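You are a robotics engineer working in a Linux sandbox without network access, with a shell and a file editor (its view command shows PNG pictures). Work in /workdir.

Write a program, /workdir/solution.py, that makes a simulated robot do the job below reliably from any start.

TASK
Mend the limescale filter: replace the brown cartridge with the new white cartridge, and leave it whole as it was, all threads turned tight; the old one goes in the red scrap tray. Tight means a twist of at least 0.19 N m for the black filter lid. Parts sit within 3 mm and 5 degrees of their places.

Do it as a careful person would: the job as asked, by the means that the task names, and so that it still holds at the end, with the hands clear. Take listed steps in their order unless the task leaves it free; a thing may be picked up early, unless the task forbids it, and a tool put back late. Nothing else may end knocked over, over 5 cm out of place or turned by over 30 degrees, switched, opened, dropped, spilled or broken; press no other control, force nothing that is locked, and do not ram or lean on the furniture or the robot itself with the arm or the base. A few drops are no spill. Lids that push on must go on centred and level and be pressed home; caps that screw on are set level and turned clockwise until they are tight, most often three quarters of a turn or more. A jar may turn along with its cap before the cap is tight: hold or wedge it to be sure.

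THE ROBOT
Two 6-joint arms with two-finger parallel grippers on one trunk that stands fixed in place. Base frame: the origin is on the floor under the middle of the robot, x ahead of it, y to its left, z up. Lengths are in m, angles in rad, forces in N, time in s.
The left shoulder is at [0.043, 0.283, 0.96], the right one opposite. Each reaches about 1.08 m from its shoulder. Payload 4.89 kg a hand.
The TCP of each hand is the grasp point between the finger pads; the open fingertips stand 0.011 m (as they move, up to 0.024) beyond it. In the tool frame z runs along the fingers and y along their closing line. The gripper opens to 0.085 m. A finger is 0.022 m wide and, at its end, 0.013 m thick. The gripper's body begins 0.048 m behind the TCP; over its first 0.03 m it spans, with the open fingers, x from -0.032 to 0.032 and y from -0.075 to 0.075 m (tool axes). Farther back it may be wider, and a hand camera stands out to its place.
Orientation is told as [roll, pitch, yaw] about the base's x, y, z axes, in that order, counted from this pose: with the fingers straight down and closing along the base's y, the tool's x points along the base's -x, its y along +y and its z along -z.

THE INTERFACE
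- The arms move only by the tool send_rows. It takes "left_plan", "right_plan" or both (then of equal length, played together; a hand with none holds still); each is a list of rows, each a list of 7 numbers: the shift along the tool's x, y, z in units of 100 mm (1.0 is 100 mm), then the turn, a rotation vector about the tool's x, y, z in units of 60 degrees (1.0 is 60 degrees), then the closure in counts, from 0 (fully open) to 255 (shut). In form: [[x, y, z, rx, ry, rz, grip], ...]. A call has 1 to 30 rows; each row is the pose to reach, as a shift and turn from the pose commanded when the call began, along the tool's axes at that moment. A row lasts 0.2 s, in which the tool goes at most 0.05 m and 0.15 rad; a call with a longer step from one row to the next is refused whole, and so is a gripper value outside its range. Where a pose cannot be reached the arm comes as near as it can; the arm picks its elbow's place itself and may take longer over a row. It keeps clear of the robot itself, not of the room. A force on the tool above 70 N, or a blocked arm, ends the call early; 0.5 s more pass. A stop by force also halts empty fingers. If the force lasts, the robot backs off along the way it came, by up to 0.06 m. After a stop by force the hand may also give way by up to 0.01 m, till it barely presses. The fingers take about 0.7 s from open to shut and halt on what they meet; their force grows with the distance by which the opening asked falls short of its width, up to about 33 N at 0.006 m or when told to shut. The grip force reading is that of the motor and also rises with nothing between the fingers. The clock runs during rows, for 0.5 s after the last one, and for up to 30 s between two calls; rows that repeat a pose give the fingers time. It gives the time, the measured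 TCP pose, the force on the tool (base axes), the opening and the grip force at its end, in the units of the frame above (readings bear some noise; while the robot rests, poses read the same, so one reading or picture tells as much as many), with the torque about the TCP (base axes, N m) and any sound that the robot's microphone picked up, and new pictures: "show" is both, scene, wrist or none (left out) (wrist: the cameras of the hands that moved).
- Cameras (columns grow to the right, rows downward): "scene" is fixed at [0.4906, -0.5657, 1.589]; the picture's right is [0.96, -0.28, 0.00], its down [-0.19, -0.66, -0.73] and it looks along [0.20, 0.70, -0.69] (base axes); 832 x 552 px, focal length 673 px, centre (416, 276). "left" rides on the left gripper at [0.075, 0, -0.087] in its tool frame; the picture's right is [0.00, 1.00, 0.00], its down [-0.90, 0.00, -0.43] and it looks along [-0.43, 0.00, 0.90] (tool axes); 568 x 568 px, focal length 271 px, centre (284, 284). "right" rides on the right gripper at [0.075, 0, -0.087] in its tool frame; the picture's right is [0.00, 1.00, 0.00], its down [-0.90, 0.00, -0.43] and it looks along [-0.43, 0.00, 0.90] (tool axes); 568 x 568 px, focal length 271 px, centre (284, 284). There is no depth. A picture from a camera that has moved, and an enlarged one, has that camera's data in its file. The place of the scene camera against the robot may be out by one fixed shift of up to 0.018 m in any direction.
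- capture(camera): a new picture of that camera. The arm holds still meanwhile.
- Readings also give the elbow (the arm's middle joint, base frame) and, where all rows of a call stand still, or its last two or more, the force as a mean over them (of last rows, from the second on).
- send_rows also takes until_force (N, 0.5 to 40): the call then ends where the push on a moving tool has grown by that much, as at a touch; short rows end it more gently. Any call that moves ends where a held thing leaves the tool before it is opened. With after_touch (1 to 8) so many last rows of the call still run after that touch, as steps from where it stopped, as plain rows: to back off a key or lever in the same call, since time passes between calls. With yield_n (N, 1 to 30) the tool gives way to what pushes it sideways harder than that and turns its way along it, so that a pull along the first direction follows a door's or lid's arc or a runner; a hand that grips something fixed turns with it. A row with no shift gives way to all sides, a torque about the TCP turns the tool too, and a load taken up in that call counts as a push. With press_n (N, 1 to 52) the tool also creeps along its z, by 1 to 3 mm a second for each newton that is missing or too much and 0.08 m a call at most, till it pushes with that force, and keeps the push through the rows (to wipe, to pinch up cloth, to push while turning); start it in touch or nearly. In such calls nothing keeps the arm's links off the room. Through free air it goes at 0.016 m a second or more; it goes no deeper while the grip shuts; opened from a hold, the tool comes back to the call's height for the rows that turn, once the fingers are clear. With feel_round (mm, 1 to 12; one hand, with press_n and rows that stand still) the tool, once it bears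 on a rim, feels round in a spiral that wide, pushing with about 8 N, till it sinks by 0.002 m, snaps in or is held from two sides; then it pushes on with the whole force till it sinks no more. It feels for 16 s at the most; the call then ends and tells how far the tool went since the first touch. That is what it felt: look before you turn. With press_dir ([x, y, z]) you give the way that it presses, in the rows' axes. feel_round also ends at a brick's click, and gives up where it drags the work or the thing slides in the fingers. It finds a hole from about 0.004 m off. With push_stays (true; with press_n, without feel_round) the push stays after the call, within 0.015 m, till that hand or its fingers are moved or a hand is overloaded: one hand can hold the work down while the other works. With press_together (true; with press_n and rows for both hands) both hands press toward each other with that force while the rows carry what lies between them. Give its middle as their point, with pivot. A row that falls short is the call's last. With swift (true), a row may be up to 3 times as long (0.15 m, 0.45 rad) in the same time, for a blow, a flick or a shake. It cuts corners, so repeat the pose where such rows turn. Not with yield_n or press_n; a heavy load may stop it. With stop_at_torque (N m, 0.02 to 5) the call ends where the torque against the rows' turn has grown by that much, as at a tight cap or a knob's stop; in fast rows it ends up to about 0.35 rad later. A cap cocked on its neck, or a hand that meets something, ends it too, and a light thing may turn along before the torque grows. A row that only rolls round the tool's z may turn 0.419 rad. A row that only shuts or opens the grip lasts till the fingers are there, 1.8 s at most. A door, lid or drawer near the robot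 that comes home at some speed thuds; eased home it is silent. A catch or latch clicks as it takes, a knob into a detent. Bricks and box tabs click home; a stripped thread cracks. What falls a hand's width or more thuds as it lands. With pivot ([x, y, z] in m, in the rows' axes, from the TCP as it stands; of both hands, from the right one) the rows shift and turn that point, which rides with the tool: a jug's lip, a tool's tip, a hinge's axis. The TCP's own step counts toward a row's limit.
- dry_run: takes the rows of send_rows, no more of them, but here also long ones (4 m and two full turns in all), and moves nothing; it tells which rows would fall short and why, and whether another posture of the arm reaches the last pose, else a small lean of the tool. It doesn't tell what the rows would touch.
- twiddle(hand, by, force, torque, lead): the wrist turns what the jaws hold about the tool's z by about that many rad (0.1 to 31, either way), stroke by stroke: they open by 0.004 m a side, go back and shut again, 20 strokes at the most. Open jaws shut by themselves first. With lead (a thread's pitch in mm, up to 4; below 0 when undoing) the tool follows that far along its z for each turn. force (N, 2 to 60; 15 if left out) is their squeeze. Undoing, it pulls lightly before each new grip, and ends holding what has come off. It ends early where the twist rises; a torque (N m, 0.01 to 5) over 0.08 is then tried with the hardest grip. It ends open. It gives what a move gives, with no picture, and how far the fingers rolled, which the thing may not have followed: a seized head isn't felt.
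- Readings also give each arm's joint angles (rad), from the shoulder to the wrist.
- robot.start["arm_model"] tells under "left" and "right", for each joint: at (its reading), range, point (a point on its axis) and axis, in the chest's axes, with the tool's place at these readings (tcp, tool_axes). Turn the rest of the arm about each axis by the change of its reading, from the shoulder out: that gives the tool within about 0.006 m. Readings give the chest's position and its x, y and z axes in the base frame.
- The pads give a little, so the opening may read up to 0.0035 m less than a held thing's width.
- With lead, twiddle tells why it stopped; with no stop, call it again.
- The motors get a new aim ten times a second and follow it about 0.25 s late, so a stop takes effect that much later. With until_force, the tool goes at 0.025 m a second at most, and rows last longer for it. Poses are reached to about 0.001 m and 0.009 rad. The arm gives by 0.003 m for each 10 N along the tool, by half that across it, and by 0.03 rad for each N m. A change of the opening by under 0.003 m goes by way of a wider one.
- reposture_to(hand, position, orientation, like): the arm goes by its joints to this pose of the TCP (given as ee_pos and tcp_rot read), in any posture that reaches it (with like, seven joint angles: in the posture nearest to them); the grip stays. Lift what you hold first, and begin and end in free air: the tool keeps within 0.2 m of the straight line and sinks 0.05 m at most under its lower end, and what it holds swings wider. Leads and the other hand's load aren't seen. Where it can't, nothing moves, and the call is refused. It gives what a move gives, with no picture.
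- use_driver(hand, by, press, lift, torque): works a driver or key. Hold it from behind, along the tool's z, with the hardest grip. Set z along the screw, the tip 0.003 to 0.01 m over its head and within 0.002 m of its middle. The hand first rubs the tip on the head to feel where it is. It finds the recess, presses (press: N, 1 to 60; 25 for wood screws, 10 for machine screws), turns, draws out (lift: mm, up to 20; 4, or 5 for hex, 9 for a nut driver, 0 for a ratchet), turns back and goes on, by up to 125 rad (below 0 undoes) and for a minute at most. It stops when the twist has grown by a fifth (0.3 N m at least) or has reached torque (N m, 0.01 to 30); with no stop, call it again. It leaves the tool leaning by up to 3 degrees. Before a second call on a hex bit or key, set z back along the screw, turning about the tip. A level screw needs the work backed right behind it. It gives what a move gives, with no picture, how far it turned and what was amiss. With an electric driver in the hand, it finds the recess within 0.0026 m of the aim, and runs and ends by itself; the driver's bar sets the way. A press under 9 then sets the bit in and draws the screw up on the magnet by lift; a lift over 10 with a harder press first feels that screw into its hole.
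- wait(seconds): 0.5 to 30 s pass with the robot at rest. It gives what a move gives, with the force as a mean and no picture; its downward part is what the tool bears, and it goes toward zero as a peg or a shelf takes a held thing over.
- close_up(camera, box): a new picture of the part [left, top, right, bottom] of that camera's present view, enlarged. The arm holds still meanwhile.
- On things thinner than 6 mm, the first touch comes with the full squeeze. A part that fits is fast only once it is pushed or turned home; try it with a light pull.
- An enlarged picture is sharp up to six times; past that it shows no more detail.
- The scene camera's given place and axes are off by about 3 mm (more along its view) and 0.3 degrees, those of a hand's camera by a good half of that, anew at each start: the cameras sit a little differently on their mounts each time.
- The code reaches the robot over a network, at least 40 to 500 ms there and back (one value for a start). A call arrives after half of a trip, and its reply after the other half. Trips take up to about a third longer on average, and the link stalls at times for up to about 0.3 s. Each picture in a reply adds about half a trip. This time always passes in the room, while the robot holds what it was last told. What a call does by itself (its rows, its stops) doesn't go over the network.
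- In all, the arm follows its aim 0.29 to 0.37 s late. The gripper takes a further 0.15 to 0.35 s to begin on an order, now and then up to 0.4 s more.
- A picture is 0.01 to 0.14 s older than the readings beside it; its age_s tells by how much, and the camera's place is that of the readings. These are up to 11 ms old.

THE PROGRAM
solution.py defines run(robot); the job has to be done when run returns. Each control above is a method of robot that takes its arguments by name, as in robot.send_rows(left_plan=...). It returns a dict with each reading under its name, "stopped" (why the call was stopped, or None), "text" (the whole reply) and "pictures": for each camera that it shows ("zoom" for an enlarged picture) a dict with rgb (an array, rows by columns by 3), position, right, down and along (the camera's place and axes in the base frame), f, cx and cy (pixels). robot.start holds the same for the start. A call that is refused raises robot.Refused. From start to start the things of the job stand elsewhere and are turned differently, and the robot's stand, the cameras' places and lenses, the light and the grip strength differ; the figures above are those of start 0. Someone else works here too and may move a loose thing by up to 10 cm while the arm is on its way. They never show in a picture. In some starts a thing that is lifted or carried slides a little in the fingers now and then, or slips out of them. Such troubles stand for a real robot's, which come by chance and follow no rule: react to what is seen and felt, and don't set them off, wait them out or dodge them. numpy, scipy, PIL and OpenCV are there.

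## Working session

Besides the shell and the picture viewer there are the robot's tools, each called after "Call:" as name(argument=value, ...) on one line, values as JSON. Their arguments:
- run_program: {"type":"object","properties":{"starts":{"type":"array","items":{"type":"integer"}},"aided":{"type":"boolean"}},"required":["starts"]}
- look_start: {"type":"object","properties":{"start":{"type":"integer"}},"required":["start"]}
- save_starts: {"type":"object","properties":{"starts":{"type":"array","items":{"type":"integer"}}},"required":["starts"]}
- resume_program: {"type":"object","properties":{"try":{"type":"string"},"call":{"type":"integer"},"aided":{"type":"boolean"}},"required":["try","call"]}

Start 0 reads:
time_s: 0.0
left_ee_pos: [0.5113, 0.2299, 1.1761]
left_tcp_rot: [0.001, 0.0, 0.0]
left_ft_force: [-0.4, -0.5, 0.0]
left_moment: [-0.01, 0.0, -0.03]
left_grip_width: 0.0851
left_gripper_force: 0.1
left_joint angles: [0.12, -0.047, 0.0, 1.531, 1.485, 1.571, 0.12]
left_elbow: [0.0404, 0.4142, 1.3849]
right_ee_pos: [0.4532, -0.1412, 1.2146]
right_tcp_rot: [0.0, -0.002, 0.0]
right_ft_force: [0.6, -0.1, -0.1]
right_moment: [0.0, 0.01, 0.0]
right_grip_width: 0.0851
right_gripper_force: 0.0
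right_joint angles: [0.335, -0.054, 0.0, 1.44, 1.388, 1.571, 0.335]
right_elbow: [0.0357, -0.4214, 1.3859]
chest position: [0.0001, -0.0, 0.96]
chest axes: [[1.0, 0.0, 0.0], [0.0, 1.0, 0.0], [0.0, 0.0, 1.0]]
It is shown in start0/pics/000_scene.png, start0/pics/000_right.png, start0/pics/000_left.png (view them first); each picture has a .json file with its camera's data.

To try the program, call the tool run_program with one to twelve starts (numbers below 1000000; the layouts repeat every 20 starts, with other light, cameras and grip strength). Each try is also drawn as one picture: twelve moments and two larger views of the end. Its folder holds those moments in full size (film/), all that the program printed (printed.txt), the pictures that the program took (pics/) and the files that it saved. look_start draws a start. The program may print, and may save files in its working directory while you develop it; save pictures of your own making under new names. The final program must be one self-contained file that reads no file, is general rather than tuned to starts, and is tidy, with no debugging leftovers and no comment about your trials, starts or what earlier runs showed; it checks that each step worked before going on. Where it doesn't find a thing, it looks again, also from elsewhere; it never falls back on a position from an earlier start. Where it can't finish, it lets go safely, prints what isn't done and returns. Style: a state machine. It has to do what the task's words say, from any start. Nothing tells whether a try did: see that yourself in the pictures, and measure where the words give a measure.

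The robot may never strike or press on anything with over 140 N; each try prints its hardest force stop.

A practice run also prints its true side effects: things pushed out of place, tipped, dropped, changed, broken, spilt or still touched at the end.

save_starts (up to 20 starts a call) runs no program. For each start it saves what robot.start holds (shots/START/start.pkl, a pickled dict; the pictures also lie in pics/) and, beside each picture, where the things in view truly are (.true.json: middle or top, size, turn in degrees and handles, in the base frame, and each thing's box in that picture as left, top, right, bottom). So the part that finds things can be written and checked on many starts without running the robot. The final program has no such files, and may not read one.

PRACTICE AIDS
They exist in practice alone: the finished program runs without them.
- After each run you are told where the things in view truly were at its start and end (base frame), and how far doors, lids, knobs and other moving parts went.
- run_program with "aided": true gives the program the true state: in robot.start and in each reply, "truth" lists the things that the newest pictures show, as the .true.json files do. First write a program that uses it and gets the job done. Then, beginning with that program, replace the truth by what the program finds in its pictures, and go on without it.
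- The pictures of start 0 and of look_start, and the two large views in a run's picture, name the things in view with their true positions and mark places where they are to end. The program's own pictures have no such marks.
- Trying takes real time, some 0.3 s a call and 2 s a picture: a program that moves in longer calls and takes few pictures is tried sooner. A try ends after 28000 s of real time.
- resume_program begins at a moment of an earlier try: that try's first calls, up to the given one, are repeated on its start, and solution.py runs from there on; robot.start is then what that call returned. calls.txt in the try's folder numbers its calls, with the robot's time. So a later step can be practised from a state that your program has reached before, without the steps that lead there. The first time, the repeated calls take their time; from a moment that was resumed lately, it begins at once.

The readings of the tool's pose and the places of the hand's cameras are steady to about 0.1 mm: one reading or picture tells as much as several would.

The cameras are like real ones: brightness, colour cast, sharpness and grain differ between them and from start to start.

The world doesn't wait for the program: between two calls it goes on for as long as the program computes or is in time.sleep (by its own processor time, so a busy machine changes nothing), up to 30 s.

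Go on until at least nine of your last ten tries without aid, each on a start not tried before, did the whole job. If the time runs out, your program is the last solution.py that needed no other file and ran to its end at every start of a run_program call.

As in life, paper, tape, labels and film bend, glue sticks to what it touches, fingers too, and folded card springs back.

```bash
cd /workdir; ls -laR . | head -50; cat start0/pics/*.json; nproc; free -g
```

```text
.:
total 16
drwxr-xr-x  4 agent agent 4096 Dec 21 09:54 .
drwxr-xr-x 22 root  root  4096 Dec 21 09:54 ..
drwxr-xr-x  2 agent agent 4096 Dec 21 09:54 pics
drwxr-xr-x  3 agent agent 4096 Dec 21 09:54 start0

./pics:
total 8
drwxr-xr-x 2 agent agent 4096 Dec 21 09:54 .
drwxr-xr-x 4 agent agent 4096 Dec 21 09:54 ..

./start0:
total 12
drwxr-xr-x 3 agent agent 4096 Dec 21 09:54 .
drwxr-xr-x 4 agent agent 4096 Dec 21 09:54 ..
drwxr-xr-x 2 agent agent 4096 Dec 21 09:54 pics

./start0/pics:
total 1432
drwxr-xr-x 2 agent agent   4096 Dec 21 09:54 .
drwxr-xr-x 3 agent agent   4096 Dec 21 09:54 ..
-rw-r--r-- 1 agent agent    196 Jan  1  1970 000_left.json
-rw-r--r-- 1 agent agent 418431 Jan  1  1970 000_left.png
-rw-r--r-- 1 agent agent    194 Jan  1  1970 000_right.json
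-rw-r--r-- 1 agent agent 391531 Jan  1  1970 000_right.png
-rw-r--r-- 1 agent agent    198 Jan  1  1970 000_scene.json
-rw-r--r-- 1 agent agent 629462 Jan  1  1970 000_scene.png
{"position": [0.4358, 0.2298, 1.2633], "right": [-0.0004, 1.0, 0.0011], "down": [0.9021, -0.0001, 0.4316], "along": [0.4316, 0.0012, -0.9021], "f": 271.1, "cx": 284.0, "cy": 284.0, "age_s": 0.044}{"position": [0.3769, -0.1411, 1.3022], "right": [-0.0005, 1.0, 0.0013], "down": [0.9017, -0.0, 0.4324], "along": [0.4324, 0.0014, -0.9017], "f": 271.1, "cx": 284.0, "cy": 284.0, "age_s": 0.036}{"position": [0.4906, -0.5657, 1.589], "right": [0.9608, -0.2774, 0.0], "down": [-0.1905, -0.6598, -0.7269], "along": [0.2016, 0.6984, -0.6868], "f": 673.2, "cx": 416.0, "cy": 276.0, "age_s": 0.094}2
               total        used        free      shared  buff/cache   available
Mem:               3           0           3           0           0           3
Swap:              0           0           0
```

View /workdir/start0/pics/000_scene.png

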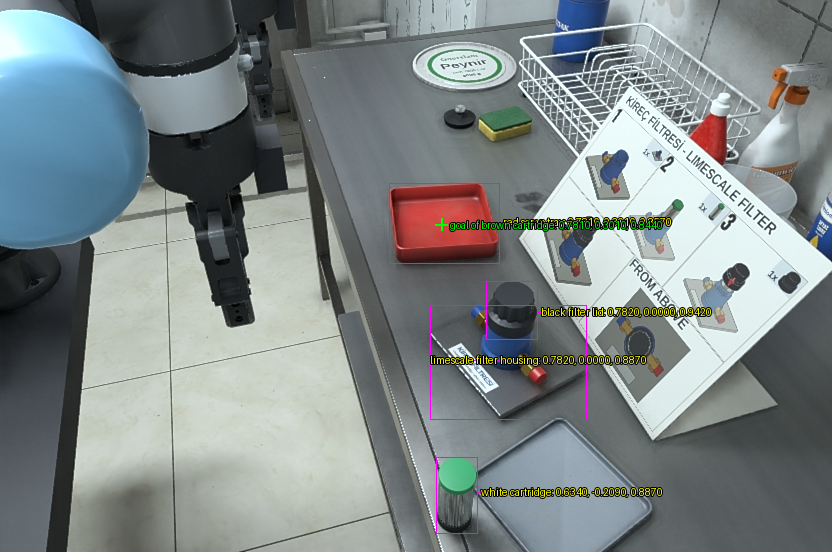

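View /workdir/start0/pics/000_right.png

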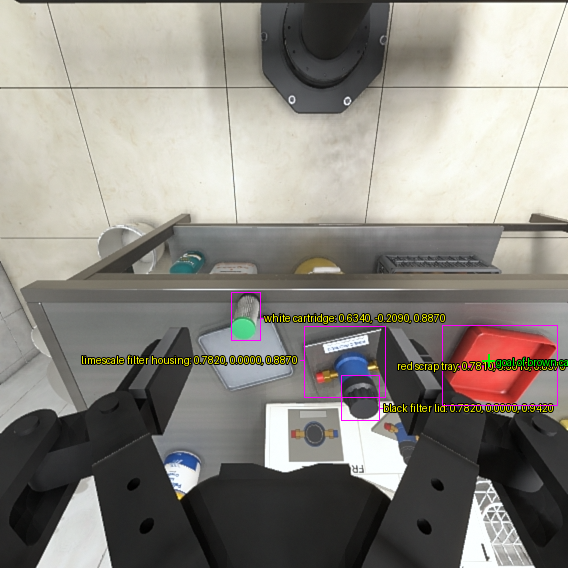

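View /workdir/start0/pics/000_left.png

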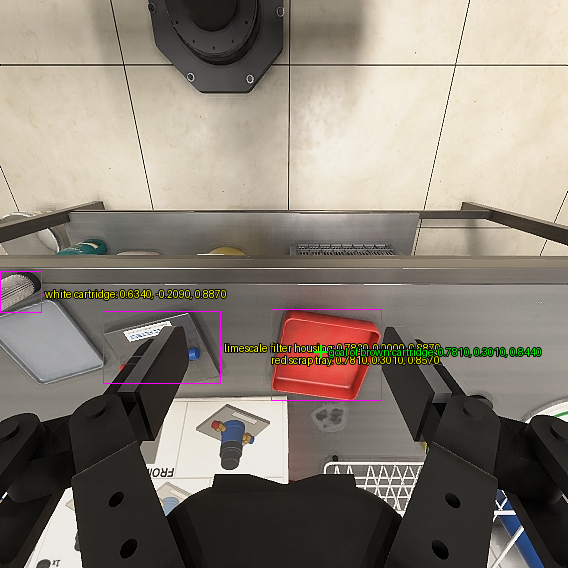

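Call:
save_starts(starts=[0,1,2,3,4,5,6,7,8,9,10,11,12,13,14,15,16,17,18,19])

```text
shots/0: start.pkl, pics/000_scene.true.json, pics/000_right.true.json, pics/000_left.true.json
shots/1: start.pkl, pics/000_scene.true.json, pics/000_right.true.json, pics/000_left.true.json
shots/2: start.pkl, pics/000_scene.true.json, pics/000_right.true.json, pics/000_left.true.json
shots/3: start.pkl, pics/000_scene.true.json, pics/000_right.true.json, pics/000_left.true.json
shots/4: start.pkl, pics/000_scene.true.json, pics/000_right.true.json, pics/000_left.true.json
shots/5: start.pkl, pics/000_scene.true.json, pics/000_right.true.json, pics/000_left.true.json
shots/6: start.pkl, pics/000_scene.true.json, pics/000_right.true.json, pics/000_left.true.json
shots/7: start.pkl, pics/000_scene.true.json, pics/000_right.true.json, pics/000_left.true.json
shots/8: start.pkl, pics/000_scene.true.json, pics/000_right.true.json, pics/000_left.true.json
shots/9: start.pkl, pics/000_scene.true.json, pics/000_right.true.json, pics/000_left.true.json
shots/10: start.pkl, pics/000_scene.true.json, pics/000_right.true.json, pics/000_left.true.json
shots/11: start.pkl, pics/000_scene.true.json, pics/000_right.true.json, pics/000_left.true.json
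shots/12: start.pkl, pics/000_scene.true.json, pics/000_right.true.json, pics/000_left.true.json
shots/13: start.pkl, pics/000_scene.true.json, pics/000_right.true.json, pics/000_left.true.json
shots/14: start.pkl, pics/000_scene.true.json, pics/000_right.true.json, pics/000_left.true.json
shots/15: start.pkl, pics/000_scene.true.json, pics/000_right.true.json, pics/000_left.true.json
shots/16: start.pkl, pics/000_scene.true.json, pics/000_right.true.json, pics/000_left.true.json
shots/17: start.pkl, pics/000_scene.true.json, pics/000_right.true.json, pics/000_left.true.json
shots/18: start.pkl, pics/000_scene.true.json, pics/000_right.true.json, pics/000_left.true.json
shots/19: start.pkl, pics/000_scene.true.json, pics/000_right.true.json, pics/000_left.true.json
```

```bash
cd /workdir; ls -R shots/0; cat shots/0/pics/000_scene.true.json; echo; python3 -c "
import pickle,pprint
s=pickle.load(open('shots/0/start.pkl','rb'))
for k,v in s.items():
    if k=='pictures':
        for c,p in v.items(): print(c,{a:(b.shape if hasattr(b,'shape') else b) for a,b in p.items()})
    else: print(k, v)
"; python3 --version; python3 -c "import cv2,scipy,numpy;print(cv2.__version__,scipy.__version__,numpy.__version__)"; pip list 2>/dev/null
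```

```text
shots/0:
pics
start.pkl

shots/0/pics:
000_left.json
000_left.png
000_left.true.json
000_right.json
000_right.png
000_right.true.json
000_scene.json
000_scene.png
000_scene.true.json
{"time_s": 0.0, "things": [{"name": "limescale filter housing", "centre": [0.782, 0.0, 0.887], "size": [0.17, 0.15, 0.095], "yaw": -74.0, "tilt": 0, "foot_top_z": [0.84, 0.935], "box": [430, 305, 586, 419]}, {"name": "white cartridge", "centre": [0.634, -0.209, 0.887], "size": [0.041, 0.041, 0.095], "yaw": -177.0, "tilt": 0, "foot_top_z": [0.84, 0.935], "box": [436, 457, 477, 533]}, {"name": "black filter lid", "centre": [0.782, 0.0, 0.942], "size": [0.066, 0.066, 0.05], "yaw": -74.0, "tilt": 0, "foot_top_z": [0.917, 0.967], "box": [486, 281, 537, 339]}, {"name": "filter scrap", "top": [0.781, 0.301, 0.844], "size": [0.164, 0.164], "yaw": -100.0}, {"name": "red scrap tray", "centre": [0.781, 0.301, 0.857], "size": [0.17, 0.17, 0.035], "yaw": -100.0, "tilt": 0, "foot_top_z": [0.84, 0.875], "box": [389, 183, 499, 263]}]}
stopped None
text time_s: 0.0
left_ee_pos: [0.5113, 0.2299, 1.1761]
left_tcp_rot: [0.001, 0.0, 0.0]
left_ft_force: [-0.4, -0.5, 0.0]
left_moment: [-0.01, 0.0, -0.03]
left_grip_width: 0.0851
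left_gripper_force: 0.1
left_joint angles: [0.12, -0.047, 0.0, 1.531, 1.485, 1.571, 0.12]
left_elbow: [0.0404, 0.4142, 1.3849]
right_ee_pos: [0.4532, -0.1412, 1.2146]
right_tcp_rot: [0.0, -0.002, 0.0]
right_ft_force: [0.6, -0.1, -0.1]
right_moment: [0.0, 0.01, 0.0]
right_grip_width: 0.0851
right_gripper_force: 0.0
right_joint angles: [0.335, -0.054, 0.0, 1.44, 1.388, 1.571, 0.335]
right_elbow: [0.0357, -0.4214, 1.3859]
chest position: [0.0001, -0.0, 0.96]
chest axes: [[1.0, 0.0, 0.0], [0.0, 1.0, 0.0], [0.0, 0.0, 1.0]]
time_s 0.0
left_ee_pos [0.5113, 0.2299, 1.1761]
left_tcp_rot [0.001, 0.0, 0.0]
left_ft_force [-0.4, -0.5, 0.0]
left_moment [-0.01, 0.0, -0.03]
left_grip_width 0.0851
left_gripper_force 0.1
left_joint angles [0.12, -0.047, 0.0, 1.531, 1.485, 1.571, 0.12]
left_elbow [0.0404, 0.4142, 1.3849]
right_ee_pos [0.4532, -0.1412, 1.2146]
right_tcp_rot [0.0, -0.002, 0.0]
right_ft_force [0.6, -0.1, -0.1]
right_moment [0.0, 0.01, 0.0]
right_grip_width 0.0851
right_gripper_force 0.0
right_joint angles [0.335, -0.054, 0.0, 1.44, 1.388, 1.571, 0.335]
right_elbow [0.0357, -0.4214, 1.3859]
chest position [0.0001, -0.0, 0.96]
chest axes [[1.0, 0.0, 0.0], [0.0, 1.0, 0.0], [0.0, 0.0, 1.0]]
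scene {'position': (3,), 'right': (3,), 'down': (3,), 'along': (3,), 'f': 673.2, 'cx': 416.0, 'cy': 276.0, 'age_s': 0.094, 'rgb': (552, 832, 3)}
right {'position': (3,), 'right': (3,), 'down': (3,), 'along': (3,), 'f': 271.1, 'cx': 284.0, 'cy': 284.0, 'age_s': 0.036, 'rgb': (568, 568, 3)}
left {'position': (3,), 'right': (3,), 'down': (3,), 'along': (3,), 'f': 271.1, 'cx': 284.0, 'cy': 284.0, 'age_s': 0.044, 'rgb': (568, 568, 3)}
arm_model {'left': {'at': [0.12113, -0.04643, 0.0, 1.53118, 1.48475, 1.5708, 0.12113], 'range': [[-2.96706, 2.96706], [-1.65806, 1.95477], [0.0, 0.0], [0.03491, 2.86234], [-1.15192, 4.76475], [-2.96706, 2.96706], [-3.05433, 3.05433]], 'point': [[0.06, 0.42, 0.0], [0.0433, 0.283, 0.0], [0.0433, 0.283, 0.0], [0.0396, 0.4154, 0.4245], [0.4273, 0.3682, 0.4582], [0.4119, 0.2421, 0.4582], [0.5112, 0.2301, 0.3582]], 'axis': [[0.0, 0.0, -1.0], [0.1209, 0.9927, 0.0], [0.0, 0.0, 0.0], [0.1209, 0.9927, 0.0], [-0.1209, -0.9927, 0.0], [0.9927, -0.1209, 0.0], [0.0001, 0.0001, 1.0]], 'slides': [False, False, False, False, False, False, False], 'tcp': [0.5112, 0.23, 0.2162], 'tool_axes': [[-1.0, 0.0001, 0.0001], [0.0001, 1.0, -0.0001], [-0.0001, -0.0001, -1.0]]}, 'right': {'at': [0.33545, -0.05358, 0.0, 1.4392, 1.38684, 1.57097, 0.33528], 'range': [[-2.96706, 2.96706], [-1.65806, 1.95477], [0.0, 0.0], [0.03491, 2.86234], [-1.15192, 4.76475], [-2.96706, 2.96706], [-3.05433, 3.05433]], 'point': [[0.06, -0.42, 0.0], [0.0146, -0.2897, 0.0], [0.0146, -0.2897, 0.0], [0.0362, -0.4209, 0.4244], [0.4001, -0.2941, 0.4965], [0.3583, -0.1741, 0.4965], [0.4528, -0.1412, 0.3967]], 'axis': [[0.0, 0.0, 1.0], [-0.3291, 0.9443, 0.0], [0.0, 0.0, 0.0], [-0.3291, 0.9443, 0.0], [0.3291, -0.9443, 0.0], [-0.9443, -0.3291, -0.0012], [0.0012, 0.0003, -1.0]], 'slides': [False, False, False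, False, False, False, False], 'tcp': [0.453, -0.1412, 0.2546], 'tool_axes': [[-1.0, -0.0001, -0.0012], [-0.0001, 1.0, 0.0003], [0.0012, 0.0003, -1.0]]}}
Python 3.13.15
4.12.0 1.16.1 2.3.5
```

```bash
cd /workdir; cat > /tmp/t.py <<'E'
import json,glob,pickle
for s in range(20):
    d={}
    for c in ['scene','left','right']:
        j=json.load(open(f'shots/{s}/pics/000_{c}.true.json'))
        if s==0 and c=='scene': print(type(j))
        it=j if isinstance(j,list) else j.get('things',j)
        for t in it:
            d.setdefault(t['name'],t)
    st=pickle.load(open(f'shots/{s}/start.pkl','rb'))
    print(s, st['left_ee_pos'],st['right_ee_pos'],st['pictures']['scene']['position'],st['pictures']['scene']['along'], st.get('chest position'))
    for n,t in d.items():
        print('   ',{k:v for k,v in t.items() if k!='box'})
E
python3 /tmp/t.py
```

```text
<class 'dict'>
0 [0.5113, 0.2299, 1.1761] [0.4532, -0.1412, 1.2146] [ 0.4906 -0.5657  1.589 ] [ 0.2016  0.6984 -0.6868] [0.0001, -0.0, 0.96]
    {'name': 'limescale filter housing', 'centre': [0.782, 0.0, 0.887], 'size': [0.17, 0.15, 0.095], 'yaw': -74.0, 'tilt': 0, 'foot_top_z': [0.84, 0.935]}
    {'name': 'white cartridge', 'centre': [0.634, -0.209, 0.887], 'size': [0.041, 0.041, 0.095], 'yaw': -177.0, 'tilt': 0, 'foot_top_z': [0.84, 0.935]}
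    {'name': 'black filter lid', 'centre': [0.782, 0.0, 0.942], 'size': [0.066, 0.066, 0.05], 'yaw': -74.0, 'tilt': 0, 'foot_top_z': [0.917, 0.967]}
    {'name': 'filter scrap', 'top': [0.781, 0.301, 0.844], 'size': [0.164, 0.164], 'yaw': -100.0}
    {'name': 'red scrap tray', 'centre': [0.781, 0.301, 0.857], 'size': [0.17, 0.17, 0.035], 'yaw': -100.0, 'tilt': 0, 'foot_top_z': [0.84, 0.875]}
1 [0.4873, 0.2772, 1.1862] [0.5422, -0.1414, 1.1122] [0.474  0.8228 1.4694] [ 0.339  -0.7705 -0.5398] [-0.0001, -0.0, 0.9601]
    {'name': 'limescale filter housing', 'centre': [0.8, 0.045, 0.887], 'size': [0.17, 0.15, 0.095], 'yaw': -77.0, 'tilt': 0, 'foot_top_z': [0.84, 0.935]}
    {'name': 'white cartridge', 'centre': [0.793, -0.193, 0.891], 'size': [0.041, 0.041, 0.095], 'yaw': 9.0, 'tilt': 0, 'foot_top_z': [0.844, 0.939]}
    {'name': 'black filter lid', 'centre': [0.8, 0.045, 0.942], 'size': [0.066, 0.066, 0.05], 'yaw': -77.0, 'tilt': 0, 'foot_top_z': [0.917, 0.967]}
    {'name': 'filter scrap', 'top': [0.8, 0.329, 0.844], 'size': [0.164, 0.164], 'yaw': -113.0}
    {'name': 'small grey tray', 'centre': [0.765, -0.221, 0.846], 'size': [0.16, 0.16, 0.012], 'yaw': -97.0, 'tilt': 0, 'foot_top_z': [0.84, 0.852]}
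2 [0.5185, 0.2128, 1.1946] [0.4748, -0.2976, 1.136] [ 0.5322 -0.5913  1.6807] [ 0.2684  0.5283 -0.8055] [-0.0001, 0.0, 0.96]
    {'name': 'limescale filter housing', 'centre': [0.813, -0.061, 0.887], 'size': [0.17, 0.15, 0.095], 'yaw': -110.0, 'tilt': 0, 'foot_top_z': [0.84, 0.935]}
    {'name': 'white cartridge', 'centre': [0.733, -0.365, 0.891], 'size': [0.041, 0.041, 0.095], 'yaw': -32.0, 'tilt': 0, 'foot_top_z': [0.844, 0.939]}
    {'name': 'black filter lid', 'centre': [0.813, -0.061, 0.942], 'size': [0.066, 0.066, 0.05], 'yaw': -110.0, 'tilt': 0, 'foot_top_z': [0.917, 0.967]}
    {'name': 'filter scrap', 'top': [0.793, 0.176, 0.844], 'size': [0.164, 0.164], 'yaw': -85.0}
    {'name': 'small grey tray', 'centre': [0.787, -0.358, 0.846], 'size': [0.16, 0.16, 0.012], 'yaw': -101.0, 'tilt': 0, 'foot_top_z': [0.84, 0.852]}
    {'name': 'red scrap tray', 'centre': [0.793, 0.176, 0.857], 'size': [0.17, 0.17, 0.035], 'yaw': -85.0, 'tilt': 0, 'foot_top_z': [0.84, 0.875]}
3 [0.5182, 0.2143, 1.2033] [0.4927, -0.2671, 1.15] [ 0.3931 -0.5423  1.6068] [ 0.4734  0.5273 -0.7056] [0.0, 0.0001, 0.96]
    {'name': 'limescale filter housing', 'centre': [0.779, -0.057, 0.887], 'size': [0.17, 0.15, 0.095], 'yaw': -69.0, 'tilt': 0, 'foot_top_z': [0.84, 0.935]}
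    {'name': 'white cartridge', 'centre': [0.799, -0.31, 0.891], 'size': [0.041, 0.041, 0.095], 'yaw': -114.0, 'tilt': 0, 'foot_top_z': [0.844, 0.939]}
    {'name': 'black filter lid', 'centre': [0.779, -0.057, 0.942], 'size': [0.066, 0.066, 0.05], 'yaw': -69.0, 'tilt': 0, 'foot_top_z': [0.917, 0.967]}
    {'name': 'filter scrap', 'top': [0.767, 0.205, 0.844], 'size': [0.164, 0.164], 'yaw': -111.0}
    {'name': 'small grey tray', 'centre': [0.767, -0.317, 0.846], 'size': [0.16, 0.16, 0.012], 'yaw': -125.0, 'tilt': 0, 'foot_top_z': [0.84, 0.852]}
    {'name': 'red scrap tray', 'centre': [0.767, 0.205, 0.857], 'size': [0.17, 0.17, 0.035], 'yaw': -111.0, 'tilt': 0, 'foot_top_z': [0.84, 0.875]}
4 [0.63, 0.2238, 1.1125] [0.4837, -0.283, 1.1452] [ 0.3743 -0.7281  1.5614] [ 0.485   0.6028 -0.6336] [-0.0, 0.0, 0.9601]
    {'name': 'limescale filter housing', 'centre': [0.873, -0.103, 0.887], 'size': [0.17, 0.15, 0.095], 'yaw': -70.0, 'tilt': 0, 'foot_top_z': [0.84, 0.935]}
    {'name': 'white cartridge', 'centre': [0.8, -0.461, 0.891], 'size': [0.041, 0.041, 0.095], 'yaw': -133.0, 'tilt': 0, 'foot_top_z': [0.844, 0.939]}
    {'name': 'black filter lid', 'centre': [0.873, -0.103, 0.942], 'size': [0.066, 0.066, 0.05], 'yaw': -70.0, 'tilt': 0, 'foot_top_z': [0.917, 0.967]}
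    {'name': 'filter scrap', 'top': [0.827, 0.121, 0.844], 'size': [0.164, 0.164], 'yaw': -99.0}
    {'name': 'red scrap tray', 'centre': [0.827, 0.121, 0.857], 'size': [0.17, 0.17, 0.035], 'yaw': -99.0, 'tilt': 0, 'foot_top_z': [0.84, 0.875]}
5 [0.5302, 0.1824, 1.1126] [0.6045, -0.2275, 1.1394] [ 0.4904 -0.9559  1.7175] [ 0.2226  0.7696 -0.5985] [-0.0001, 0.0, 0.96]
    {'name': 'limescale filter housing', 'centre': [0.807, -0.045, 0.887], 'size': [0.17, 0.15, 0.095], 'yaw': -88.0, 'tilt': 0, 'foot_top_z': [0.84, 0.935]}
    {'name': 'white cartridge', 'centre': [0.733, -0.292, 0.891], 'size': [0.041, 0.041, 0.095], 'yaw': 128.0, 'tilt': 0, 'foot_top_z': [0.844, 0.939]}
    {'name': 'black filter lid', 'centre': [0.807, -0.045, 0.942], 'size': [0.066, 0.066, 0.05], 'yaw': -88.0, 'tilt': 0, 'foot_top_z': [0.917, 0.967]}
    {'name': 'filter scrap', 'top': [0.792, 0.283, 0.844], 'size': [0.164, 0.164], 'yaw': -110.0}
    {'name': 'small grey tray', 'centre': [0.768, -0.264, 0.846], 'size': [0.16, 0.16, 0.012], 'yaw': -87.0, 'tilt': 0, 'foot_top_z': [0.84, 0.852]}
    {'name': 'red scrap tray', 'centre': [0.792, 0.283, 0.857], 'size': [0.17, 0.17, 0.035], 'yaw': -110.0, 'tilt': 0, 'foot_top_z': [0.84, 0.875]}
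6 [0.4954, 0.2626, 1.1698] [0.5049, -0.2437, 1.14] [0.3598 0.6649 1.9723] [ 0.2735 -0.5323 -0.8012] [-0.0, 0.0, 0.9598]
    {'name': 'limescale filter housing', 'centre': [0.751, -0.005, 0.887], 'size': [0.17, 0.15, 0.095], 'yaw': -141.0, 'tilt': 0, 'foot_top_z': [0.84, 0.935]}
    {'name': 'white cartridge', 'centre': [0.746, -0.239, 0.891], 'size': [0.041, 0.041, 0.095], 'yaw': -52.0, 'tilt': 0, 'foot_top_z': [0.844, 0.939]}
    {'name': 'black filter lid', 'centre': [0.751, -0.005, 0.942], 'size': [0.066, 0.066, 0.05], 'yaw': -141.0, 'tilt': 0, 'foot_top_z': [0.917, 0.967]}
    {'name': 'filter scrap', 'top': [0.744, 0.278, 0.844], 'size': [0.164, 0.164], 'yaw': -97.0}
    {'name': 'small grey tray', 'centre': [0.752, -0.279, 0.846], 'size': [0.16, 0.16, 0.012], 'yaw': -76.0, 'tilt': 0, 'foot_top_z': [0.84, 0.852]}
    {'name': 'red scrap tray', 'centre': [0.744, 0.278, 0.857], 'size': [0.17, 0.17, 0.035], 'yaw': -97.0, 'tilt': 0, 'foot_top_z': [0.84, 0.875]}
7 [0.5746, 0.3035, 1.1906] [0.5325, -0.1747, 1.1378] [ 0.2736 -0.7876  1.7104] [ 0.3847  0.7033 -0.5978] [0.0002, 0.0002, 0.9599]
    {'name': 'limescale filter housing', 'centre': [0.745, 0.019, 0.887], 'size': [0.17, 0.15, 0.095], 'yaw': -129.0, 'tilt': 0, 'foot_top_z': [0.84, 0.935]}
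    {'name': 'white cartridge', 'centre': [0.812, -0.224, 0.891], 'size': [0.041, 0.041, 0.095], 'yaw': 149.0, 'tilt': 0, 'foot_top_z': [0.844, 0.939]}
    {'name': 'black filter lid', 'centre': [0.745, 0.019, 0.942], 'size': [0.066, 0.066, 0.05], 'yaw': -129.0, 'tilt': 0, 'foot_top_z': [0.917, 0.967]}
    {'name': 'filter scrap', 'top': [0.719, 0.242, 0.844], 'size': [0.164, 0.164], 'yaw': -94.0}
    {'name': 'red scrap tray', 'centre': [0.719, 0.242, 0.857], 'size': [0.17, 0.17, 0.035], 'yaw': -94.0, 'tilt': 0, 'foot_top_z': [0.84, 0.875]}
    {'name': 'small grey tray', 'centre': [0.764, -0.247, 0.846], 'size': [0.16, 0.16, 0.012], 'yaw': -65.0, 'tilt': 0, 'foot_top_z': [0.84, 0.852]}
8 [0.5361, 0.1634, 1.1368] [0.4993, -0.2546, 1.2061] [0.5368 0.4852 1.7424] [ 0.2944 -0.5034 -0.8124] [-0.0001, -0.0, 0.9602]
    {'name': 'limescale filter housing', 'centre': [0.833, -0.037, 0.887], 'size': [0.17, 0.15, 0.095], 'yaw': -65.0, 'tilt': 0, 'foot_top_z': [0.84, 0.935]}
    {'name': 'white cartridge', 'centre': [0.687, -0.148, 0.887], 'size': [0.041, 0.041, 0.095], 'yaw': 74.0, 'tilt': 0, 'foot_top_z': [0.84, 0.935]}
    {'name': 'black filter lid', 'centre': [0.833, -0.037, 0.942], 'size': [0.066, 0.066, 0.05], 'yaw': -65.0, 'tilt': 0, 'foot_top_z': [0.917, 0.967]}
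    {'name': 'filter scrap', 'top': [0.784, 0.237, 0.844], 'size': [0.164, 0.164], 'yaw': -95.0}
    {'name': 'red scrap tray', 'centre': [0.784, 0.237, 0.857], 'size': [0.17, 0.17, 0.035], 'yaw': -95.0, 'tilt': 0, 'foot_top_z': [0.84, 0.875]}
9 [0.6072, 0.2523, 1.1242] [0.505, -0.2431, 1.1804] [ 0.2798 -0.7053  1.9266] [ 0.3409  0.5649 -0.7514] [0.0, 0.0, 0.96]
    {'name': 'limescale filter housing', 'centre': [0.799, -0.012, 0.887], 'size': [0.17, 0.15, 0.095], 'yaw': -76.0, 'tilt': 0, 'foot_top_z': [0.84, 0.935]}
    {'name': 'white cartridge', 'centre': [0.717, -0.317, 0.891], 'size': [0.041, 0.041, 0.095], 'yaw': -168.0, 'tilt': 0, 'foot_top_z': [0.844, 0.939]}
    {'name': 'black filter lid', 'centre': [0.799, -0.012, 0.942], 'size': [0.066, 0.066, 0.05], 'yaw': -76.0, 'tilt': 0, 'foot_top_z': [0.917, 0.967]}
    {'name': 'filter scrap', 'top': [0.752, 0.275, 0.844], 'size': [0.164, 0.164], 'yaw': -63.0}
    {'name': 'red scrap tray', 'centre': [0.752, 0.275, 0.857], 'size': [0.17, 0.17, 0.035], 'yaw': -63.0, 'tilt': 0, 'foot_top_z': [0.84, 0.875]}
    {'name': 'small grey tray', 'centre': [0.742, -0.285, 0.846], 'size': [0.16, 0.16, 0.012], 'yaw': -76.0, 'tilt': 0, 'foot_top_z': [0.84, 0.852]}
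10 [0.4646, 0.0954, 1.1971] [0.5809, -0.3739, 1.1378] [0.5385 0.5415 1.6252] [ 0.1919 -0.6664 -0.7205] [0.0001, 0.0, 0.96]
    {'name': 'limescale filter housing', 'centre': [0.79, -0.07, 0.887], 'size': [0.17, 0.15, 0.095], 'yaw': -74.0, 'tilt': 0, 'foot_top_z': [0.84, 0.935]}
    {'name': 'white cartridge', 'centre': [0.745, -0.42, 0.891], 'size': [0.041, 0.041, 0.095], 'yaw': 125.0, 'tilt': 0, 'foot_top_z': [0.844, 0.939]}
    {'name': 'black filter lid', 'centre': [0.79, -0.07, 0.942], 'size': [0.066, 0.066, 0.05], 'yaw': -74.0, 'tilt': 0, 'foot_top_z': [0.917, 0.967]}
    {'name': 'filter scrap', 'top': [0.736, 0.188, 0.844], 'size': [0.164, 0.164], 'yaw': -107.0}
    {'name': 'small grey tray', 'centre': [0.768, -0.37, 0.846], 'size': [0.16, 0.16, 0.012], 'yaw': -97.0, 'tilt': 0, 'foot_top_z': [0.84, 0.852]}
11 [0.5265, 0.1923, 1.1927] [0.4979, -0.2573, 1.1627] [ 0.5019 -0.5487  1.621 ] [ 0.3843  0.5701 -0.7262] [-0.0, -0.0001, 0.9601]
    {'name': 'limescale filter housing', 'centre': [0.752, -0.087, 0.887], 'size': [0.17, 0.15, 0.095], 'yaw': -52.0, 'tilt': 0, 'foot_top_z': [0.84, 0.935]}
    {'name': 'white cartridge', 'centre': [0.764, -0.26, 0.891], 'size': [0.041, 0.041, 0.095], 'yaw': 57.0, 'tilt': 0, 'foot_top_z': [0.844, 0.939]}
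    {'name': 'black filter lid', 'centre': [0.752, -0.087, 0.942], 'size': [0.066, 0.066, 0.05], 'yaw': -52.0, 'tilt': 0, 'foot_top_z': [0.917, 0.967]}
    {'name': 'filter scrap', 'top': [0.756, 0.236, 0.844], 'size': [0.164, 0.164], 'yaw': -86.0}
    {'name': 'red scrap tray', 'centre': [0.756, 0.236, 0.857], 'size': [0.17, 0.17, 0.035], 'yaw': -86.0, 'tilt': 0, 'foot_top_z': [0.84, 0.875]}
    {'name': 'small grey tray', 'centre': [0.804, -0.313, 0.846], 'size': [0.16, 0.16, 0.012], 'yaw': -90.0, 'tilt': 0, 'foot_top_z': [0.84, 0.852]}
12 [0.5205, 0.2077, 1.1124] [0.5069, -0.2398, 1.1982] [ 0.4672 -0.5977  1.6472] [ 0.4152  0.5521 -0.723 ] [-0.0, -0.0001, 0.96]
    {'name': 'limescale filter housing', 'centre': [0.714, -0.064, 0.887], 'size': [0.17, 0.15, 0.095], 'yaw': -100.0, 'tilt': 0, 'foot_top_z': [0.84, 0.935]}
    {'name': 'white cartridge', 'centre': [0.749, -0.204, 0.887], 'size': [0.041, 0.041, 0.095], 'yaw': -36.0, 'tilt': 0, 'foot_top_z': [0.84, 0.935]}
    {'name': 'black filter lid', 'centre': [0.714, -0.064, 0.942], 'size': [0.066, 0.066, 0.05], 'yaw': -100.0, 'tilt': 0, 'foot_top_z': [0.917, 0.967]}
    {'name': 'filter scrap', 'top': [0.753, 0.177, 0.844], 'size': [0.164, 0.164], 'yaw': -70.0}
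    {'name': 'red scrap tray', 'centre': [0.753, 0.177, 0.857], 'size': [0.17, 0.17, 0.035], 'yaw': -70.0, 'tilt': 0, 'foot_top_z': [0.84, 0.875]}
13 [0.5373, 0.1594, 1.1596] [0.561, -0.2734, 1.1488] [ 0.0937 -0.8987  2.2058] [ 0.3822  0.553  -0.7404] [-0.0001, -0.0, 0.9601]
    {'name': 'limescale filter housing', 'centre': [0.817, -0.063, 0.887], 'size': [0.17, 0.15, 0.095], 'yaw': -62.0, 'tilt': 0, 'foot_top_z': [0.84, 0.935]}
    {'name': 'white cartridge', 'centre': [0.807, -0.328, 0.891], 'size': [0.041, 0.041, 0.095], 'yaw': -104.0, 'tilt': 0, 'foot_top_z': [0.844, 0.939]}
    {'name': 'black filter lid', 'centre': [0.817, -0.063, 0.942], 'size': [0.066, 0.066, 0.05], 'yaw': -62.0, 'tilt': 0, 'foot_top_z': [0.917, 0.967]}
    {'name': 'filter scrap', 'top': [0.75, 0.229, 0.844], 'size': [0.164, 0.164], 'yaw': -77.0}
    {'name': 'red scrap tray', 'centre': [0.75, 0.229, 0.857], 'size': [0.17, 0.17, 0.035], 'yaw': -77.0, 'tilt': 0, 'foot_top_z': [0.84, 0.875]}
    {'name': 'small grey tray', 'centre': [0.81, -0.298, 0.846], 'size': [0.16, 0.16, 0.012], 'yaw': -89.0, 'tilt': 0, 'foot_top_z': [0.84, 0.852]}
14 [0.541, 0.1464, 1.1266] [0.5101, -0.2323, 1.1982] [ 0.2377 -1.0187  1.6052] [ 0.4921  0.7229 -0.4851] [-0.0, 0.0001, 0.9601]
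    {'name': 'limescale filter housing', 'centre': [0.816, -0.092, 0.887], 'size': [0.17, 0.15, 0.095], 'yaw': -85.0, 'tilt': 0, 'foot_top_z': [0.84, 0.935]}
    {'name': 'white cartridge', 'centre': [0.785, -0.315, 0.891], 'size': [0.041, 0.041, 0.095], 'yaw': -150.0, 'tilt': 0, 'foot_top_z': [0.844, 0.939]}
    {'name': 'black filter lid', 'centre': [0.816, -0.092, 0.942], 'size': [0.066, 0.066, 0.05], 'yaw': -85.0, 'tilt': 0, 'foot_top_z': [0.917, 0.967]}
    {'name': 'filter scrap', 'top': [0.882, 0.116, 0.844], 'size': [0.164, 0.164], 'yaw': -89.0}
    {'name': 'red scrap tray', 'centre': [0.882, 0.116, 0.857], 'size': [0.17, 0.17, 0.035], 'yaw': -89.0, 'tilt': 0, 'foot_top_z': [0.84, 0.875]}
15 [0.5397, 0.1513, 1.1484] [0.5469, -0.2522, 1.1815] [ 0.3526 -0.8935  1.6884] [ 0.3269  0.7433 -0.5837] [0.0, -0.0001, 0.9598]
    {'name': 'limescale filter housing', 'centre': [0.75, -0.029, 0.887], 'size': [0.17, 0.15, 0.095], 'yaw': -46.0, 'tilt': 0, 'foot_top_z': [0.84, 0.935]}
    {'name': 'white cartridge', 'centre': [0.713, -0.242, 0.891], 'size': [0.041, 0.041, 0.095], 'yaw': 49.0, 'tilt': 0, 'foot_top_z': [0.844, 0.939]}
    {'name': 'black filter lid', 'centre': [0.75, -0.029, 0.942], 'size': [0.066, 0.066, 0.05], 'yaw': -46.0, 'tilt': 0, 'foot_top_z': [0.917, 0.967]}
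    {'name': 'filter scrap', 'top': [0.779, 0.208, 0.844], 'size': [0.164, 0.164], 'yaw': -84.0}
    {'name': 'red scrap tray', 'centre': [0.779, 0.208, 0.857], 'size': [0.17, 0.17, 0.035], 'yaw': -84.0, 'tilt': 0, 'foot_top_z': [0.84, 0.875]}
    {'name': 'small grey tray', 'centre': [0.762, -0.283, 0.846], 'size': [0.16, 0.16, 0.012], 'yaw': -98.0, 'tilt': 0, 'foot_top_z': [0.84, 0.852]}
16 [0.5341, 0.1704, 1.1804] [0.5259, -0.1941, 1.1762] [0.1597 0.9077 1.6299] [ 0.4896 -0.6894 -0.5339] [-0.0, -0.0001, 0.9599]
    {'name': 'limescale filter housing', 'centre': [0.784, 0.005, 0.887], 'size': [0.17, 0.15, 0.095], 'yaw': -103.0, 'tilt': 0, 'foot_top_z': [0.84, 0.935]}
    {'name': 'white cartridge', 'centre': [0.688, -0.27, 0.891], 'size': [0.041, 0.041, 0.095], 'yaw': -11.0, 'tilt': 0, 'foot_top_z': [0.844, 0.939]}
    {'name': 'black filter lid', 'centre': [0.784, 0.005, 0.942], 'size': [0.066, 0.066, 0.05], 'yaw': -103.0, 'tilt': 0, 'foot_top_z': [0.917, 0.967]}
    {'name': 'filter scrap', 'top': [0.747, 0.261, 0.844], 'size': [0.164, 0.164], 'yaw': -87.0}
    {'name': 'small grey tray', 'centre': [0.713, -0.212, 0.846], 'size': [0.16, 0.16, 0.012], 'yaw': -84.0, 'tilt': 0, 'foot_top_z': [0.84, 0.852]}
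    {'name': 'red scrap tray', 'centre': [0.747, 0.261, 0.857], 'size': [0.17, 0.17, 0.035], 'yaw': -87.0, 'tilt': 0, 'foot_top_z': [0.84, 0.875]}
17 [0.5192, 0.2117, 1.1365] [0.5371, -0.1604, 1.1724] [0.4332 0.5357 1.6754] [ 0.4513 -0.4887 -0.7467] [-0.0, 0.0, 0.96]
    {'name': 'limescale filter housing', 'centre': [0.747, 0.024, 0.887], 'size': [0.17, 0.15, 0.095], 'yaw': -35.0, 'tilt': 0, 'foot_top_z': [0.84, 0.935]}
    {'name': 'white cartridge', 'centre': [0.835, -0.254, 0.891], 'size': [0.041, 0.041, 0.095], 'yaw': -21.0, 'tilt': 0, 'foot_top_z': [0.844, 0.939]}
    {'name': 'black filter lid', 'centre': [0.747, 0.024, 0.942], 'size': [0.066, 0.066, 0.05], 'yaw': -35.0, 'tilt': 0, 'foot_top_z': [0.917, 0.967]}
    {'name': 'filter scrap', 'top': [0.81, 0.275, 0.844], 'size': [0.164, 0.164], 'yaw': -80.0}
    {'name': 'red scrap tray', 'centre': [0.81, 0.275, 0.857], 'size': [0.17, 0.17, 0.035], 'yaw': -80.0, 'tilt': 0, 'foot_top_z': [0.84, 0.875]}
    {'name': 'small grey tray', 'centre': [0.778, -0.256, 0.846], 'size': [0.16, 0.16, 0.012], 'yaw': -87.0, 'tilt': 0, 'foot_top_z': [0.84, 0.852]}
18 [0.5912, 0.2871, 1.1377] [0.536, -0.1638, 1.1834] [0.551  0.5914 1.6693] [ 0.3451 -0.5385 -0.7687] [-0.0002, 0.0, 0.96]
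    {'name': 'limescale filter housing', 'centre': [0.823, 0.053, 0.887], 'size': [0.17, 0.15, 0.095], 'yaw': -42.0, 'tilt': 0, 'foot_top_z': [0.84, 0.935]}
    {'name': 'white cartridge', 'centre': [0.821, -0.196, 0.891], 'size': [0.041, 0.041, 0.095], 'yaw': -42.0, 'tilt': 0, 'foot_top_z': [0.844, 0.939]}
    {'name': 'black filter lid', 'centre': [0.823, 0.053, 0.942], 'size': [0.066, 0.066, 0.05], 'yaw': -42.0, 'tilt': 0, 'foot_top_z': [0.917, 0.967]}
    {'name': 'filter scrap', 'top': [0.811, 0.301, 0.844], 'size': [0.164, 0.164], 'yaw': -69.0}
    {'name': 'red scrap tray', 'centre': [0.811, 0.301, 0.857], 'size': [0.17, 0.17, 0.035], 'yaw': -69.0, 'tilt': 0, 'foot_top_z': [0.84, 0.875]}
    {'name': 'small grey tray', 'centre': [0.782, -0.221, 0.846], 'size': [0.16, 0.16, 0.012], 'yaw': -98.0, 'tilt': 0, 'foot_top_z': [0.84, 0.852]}
19 [0.5147, 0.2221, 1.1663] [0.5263, -0.3374, 1.2054] [ 0.5696 -0.5518  1.6768] [ 0.223   0.5718 -0.7895] [-0.0002, -0.0001, 0.9599]
    {'name': 'limescale filter housing', 'centre': [0.841, -0.059, 0.887], 'size': [0.17, 0.15, 0.095], 'yaw': -53.0, 'tilt': 0, 'foot_top_z': [0.84, 0.935]}
    {'name': 'white cartridge', 'centre': [0.809, -0.328, 0.891], 'size': [0.041, 0.041, 0.095], 'yaw': -41.0, 'tilt': 0, 'foot_top_z': [0.844, 0.939]}
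    {'name': 'black filter lid', 'centre': [0.841, -0.059, 0.942], 'size': [0.066, 0.066, 0.05], 'yaw': -53.0, 'tilt': 0, 'foot_top_z': [0.917, 0.967]}
    {'name': 'filter scrap', 'top': [0.79, 0.189, 0.844], 'size': [0.164, 0.164], 'yaw': -113.0}
    {'name': 'red scrap tray', 'centre': [0.79, 0.189, 0.857], 'size': [0.17, 0.17, 0.035], 'yaw': -113.0, 'tilt': 0, 'foot_top_z': [0.84, 0.875]}
```

```bash
cd /workdir; mkdir -p dev view; cat > dev/mont.py <<'E'
import sys
from PIL import Image, ImageDraw
def mont(files,out,cols,scale=1.0,labels=None):
    ims=[Image.open(f).convert('RGB') if isinstance(f,str) else Image.fromarray(f) for f in files]
    w=int(max(i.width for i in ims)*scale);h=int(max(i.height for i in ims)*scale)
    rows=(len(ims)+cols-1)//cols
    M=Image.new('RGB',(w*cols,h*rows))
    for k,i in enumerate(ims):
        i=i.resize((int(i.width*scale),int(i.height*scale)),Image.LANCZOS)
        ImageDraw.Draw(i).text((3,3),str(labels[k]) if labels else str(files[k])[-30:] if isinstance(files[k],str) else str(k),fill=(255,255,0))
        M.paste(i,((k%cols)*w,(k//cols)*h))
    M.save(out)
if __name__=='__main__':
    mont(sys.argv[4:],sys.argv[1],int(sys.argv[2]),float(sys.argv[3]))
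E
python3 dev/mont.py view/a.png 3 0.75 shots/{1..9}/pics/000_scene.png; python3 dev/mont.py view/b.png 3 0.75 shots/{10..19}/pics/000_scene.png
```

```text
(no output)
```

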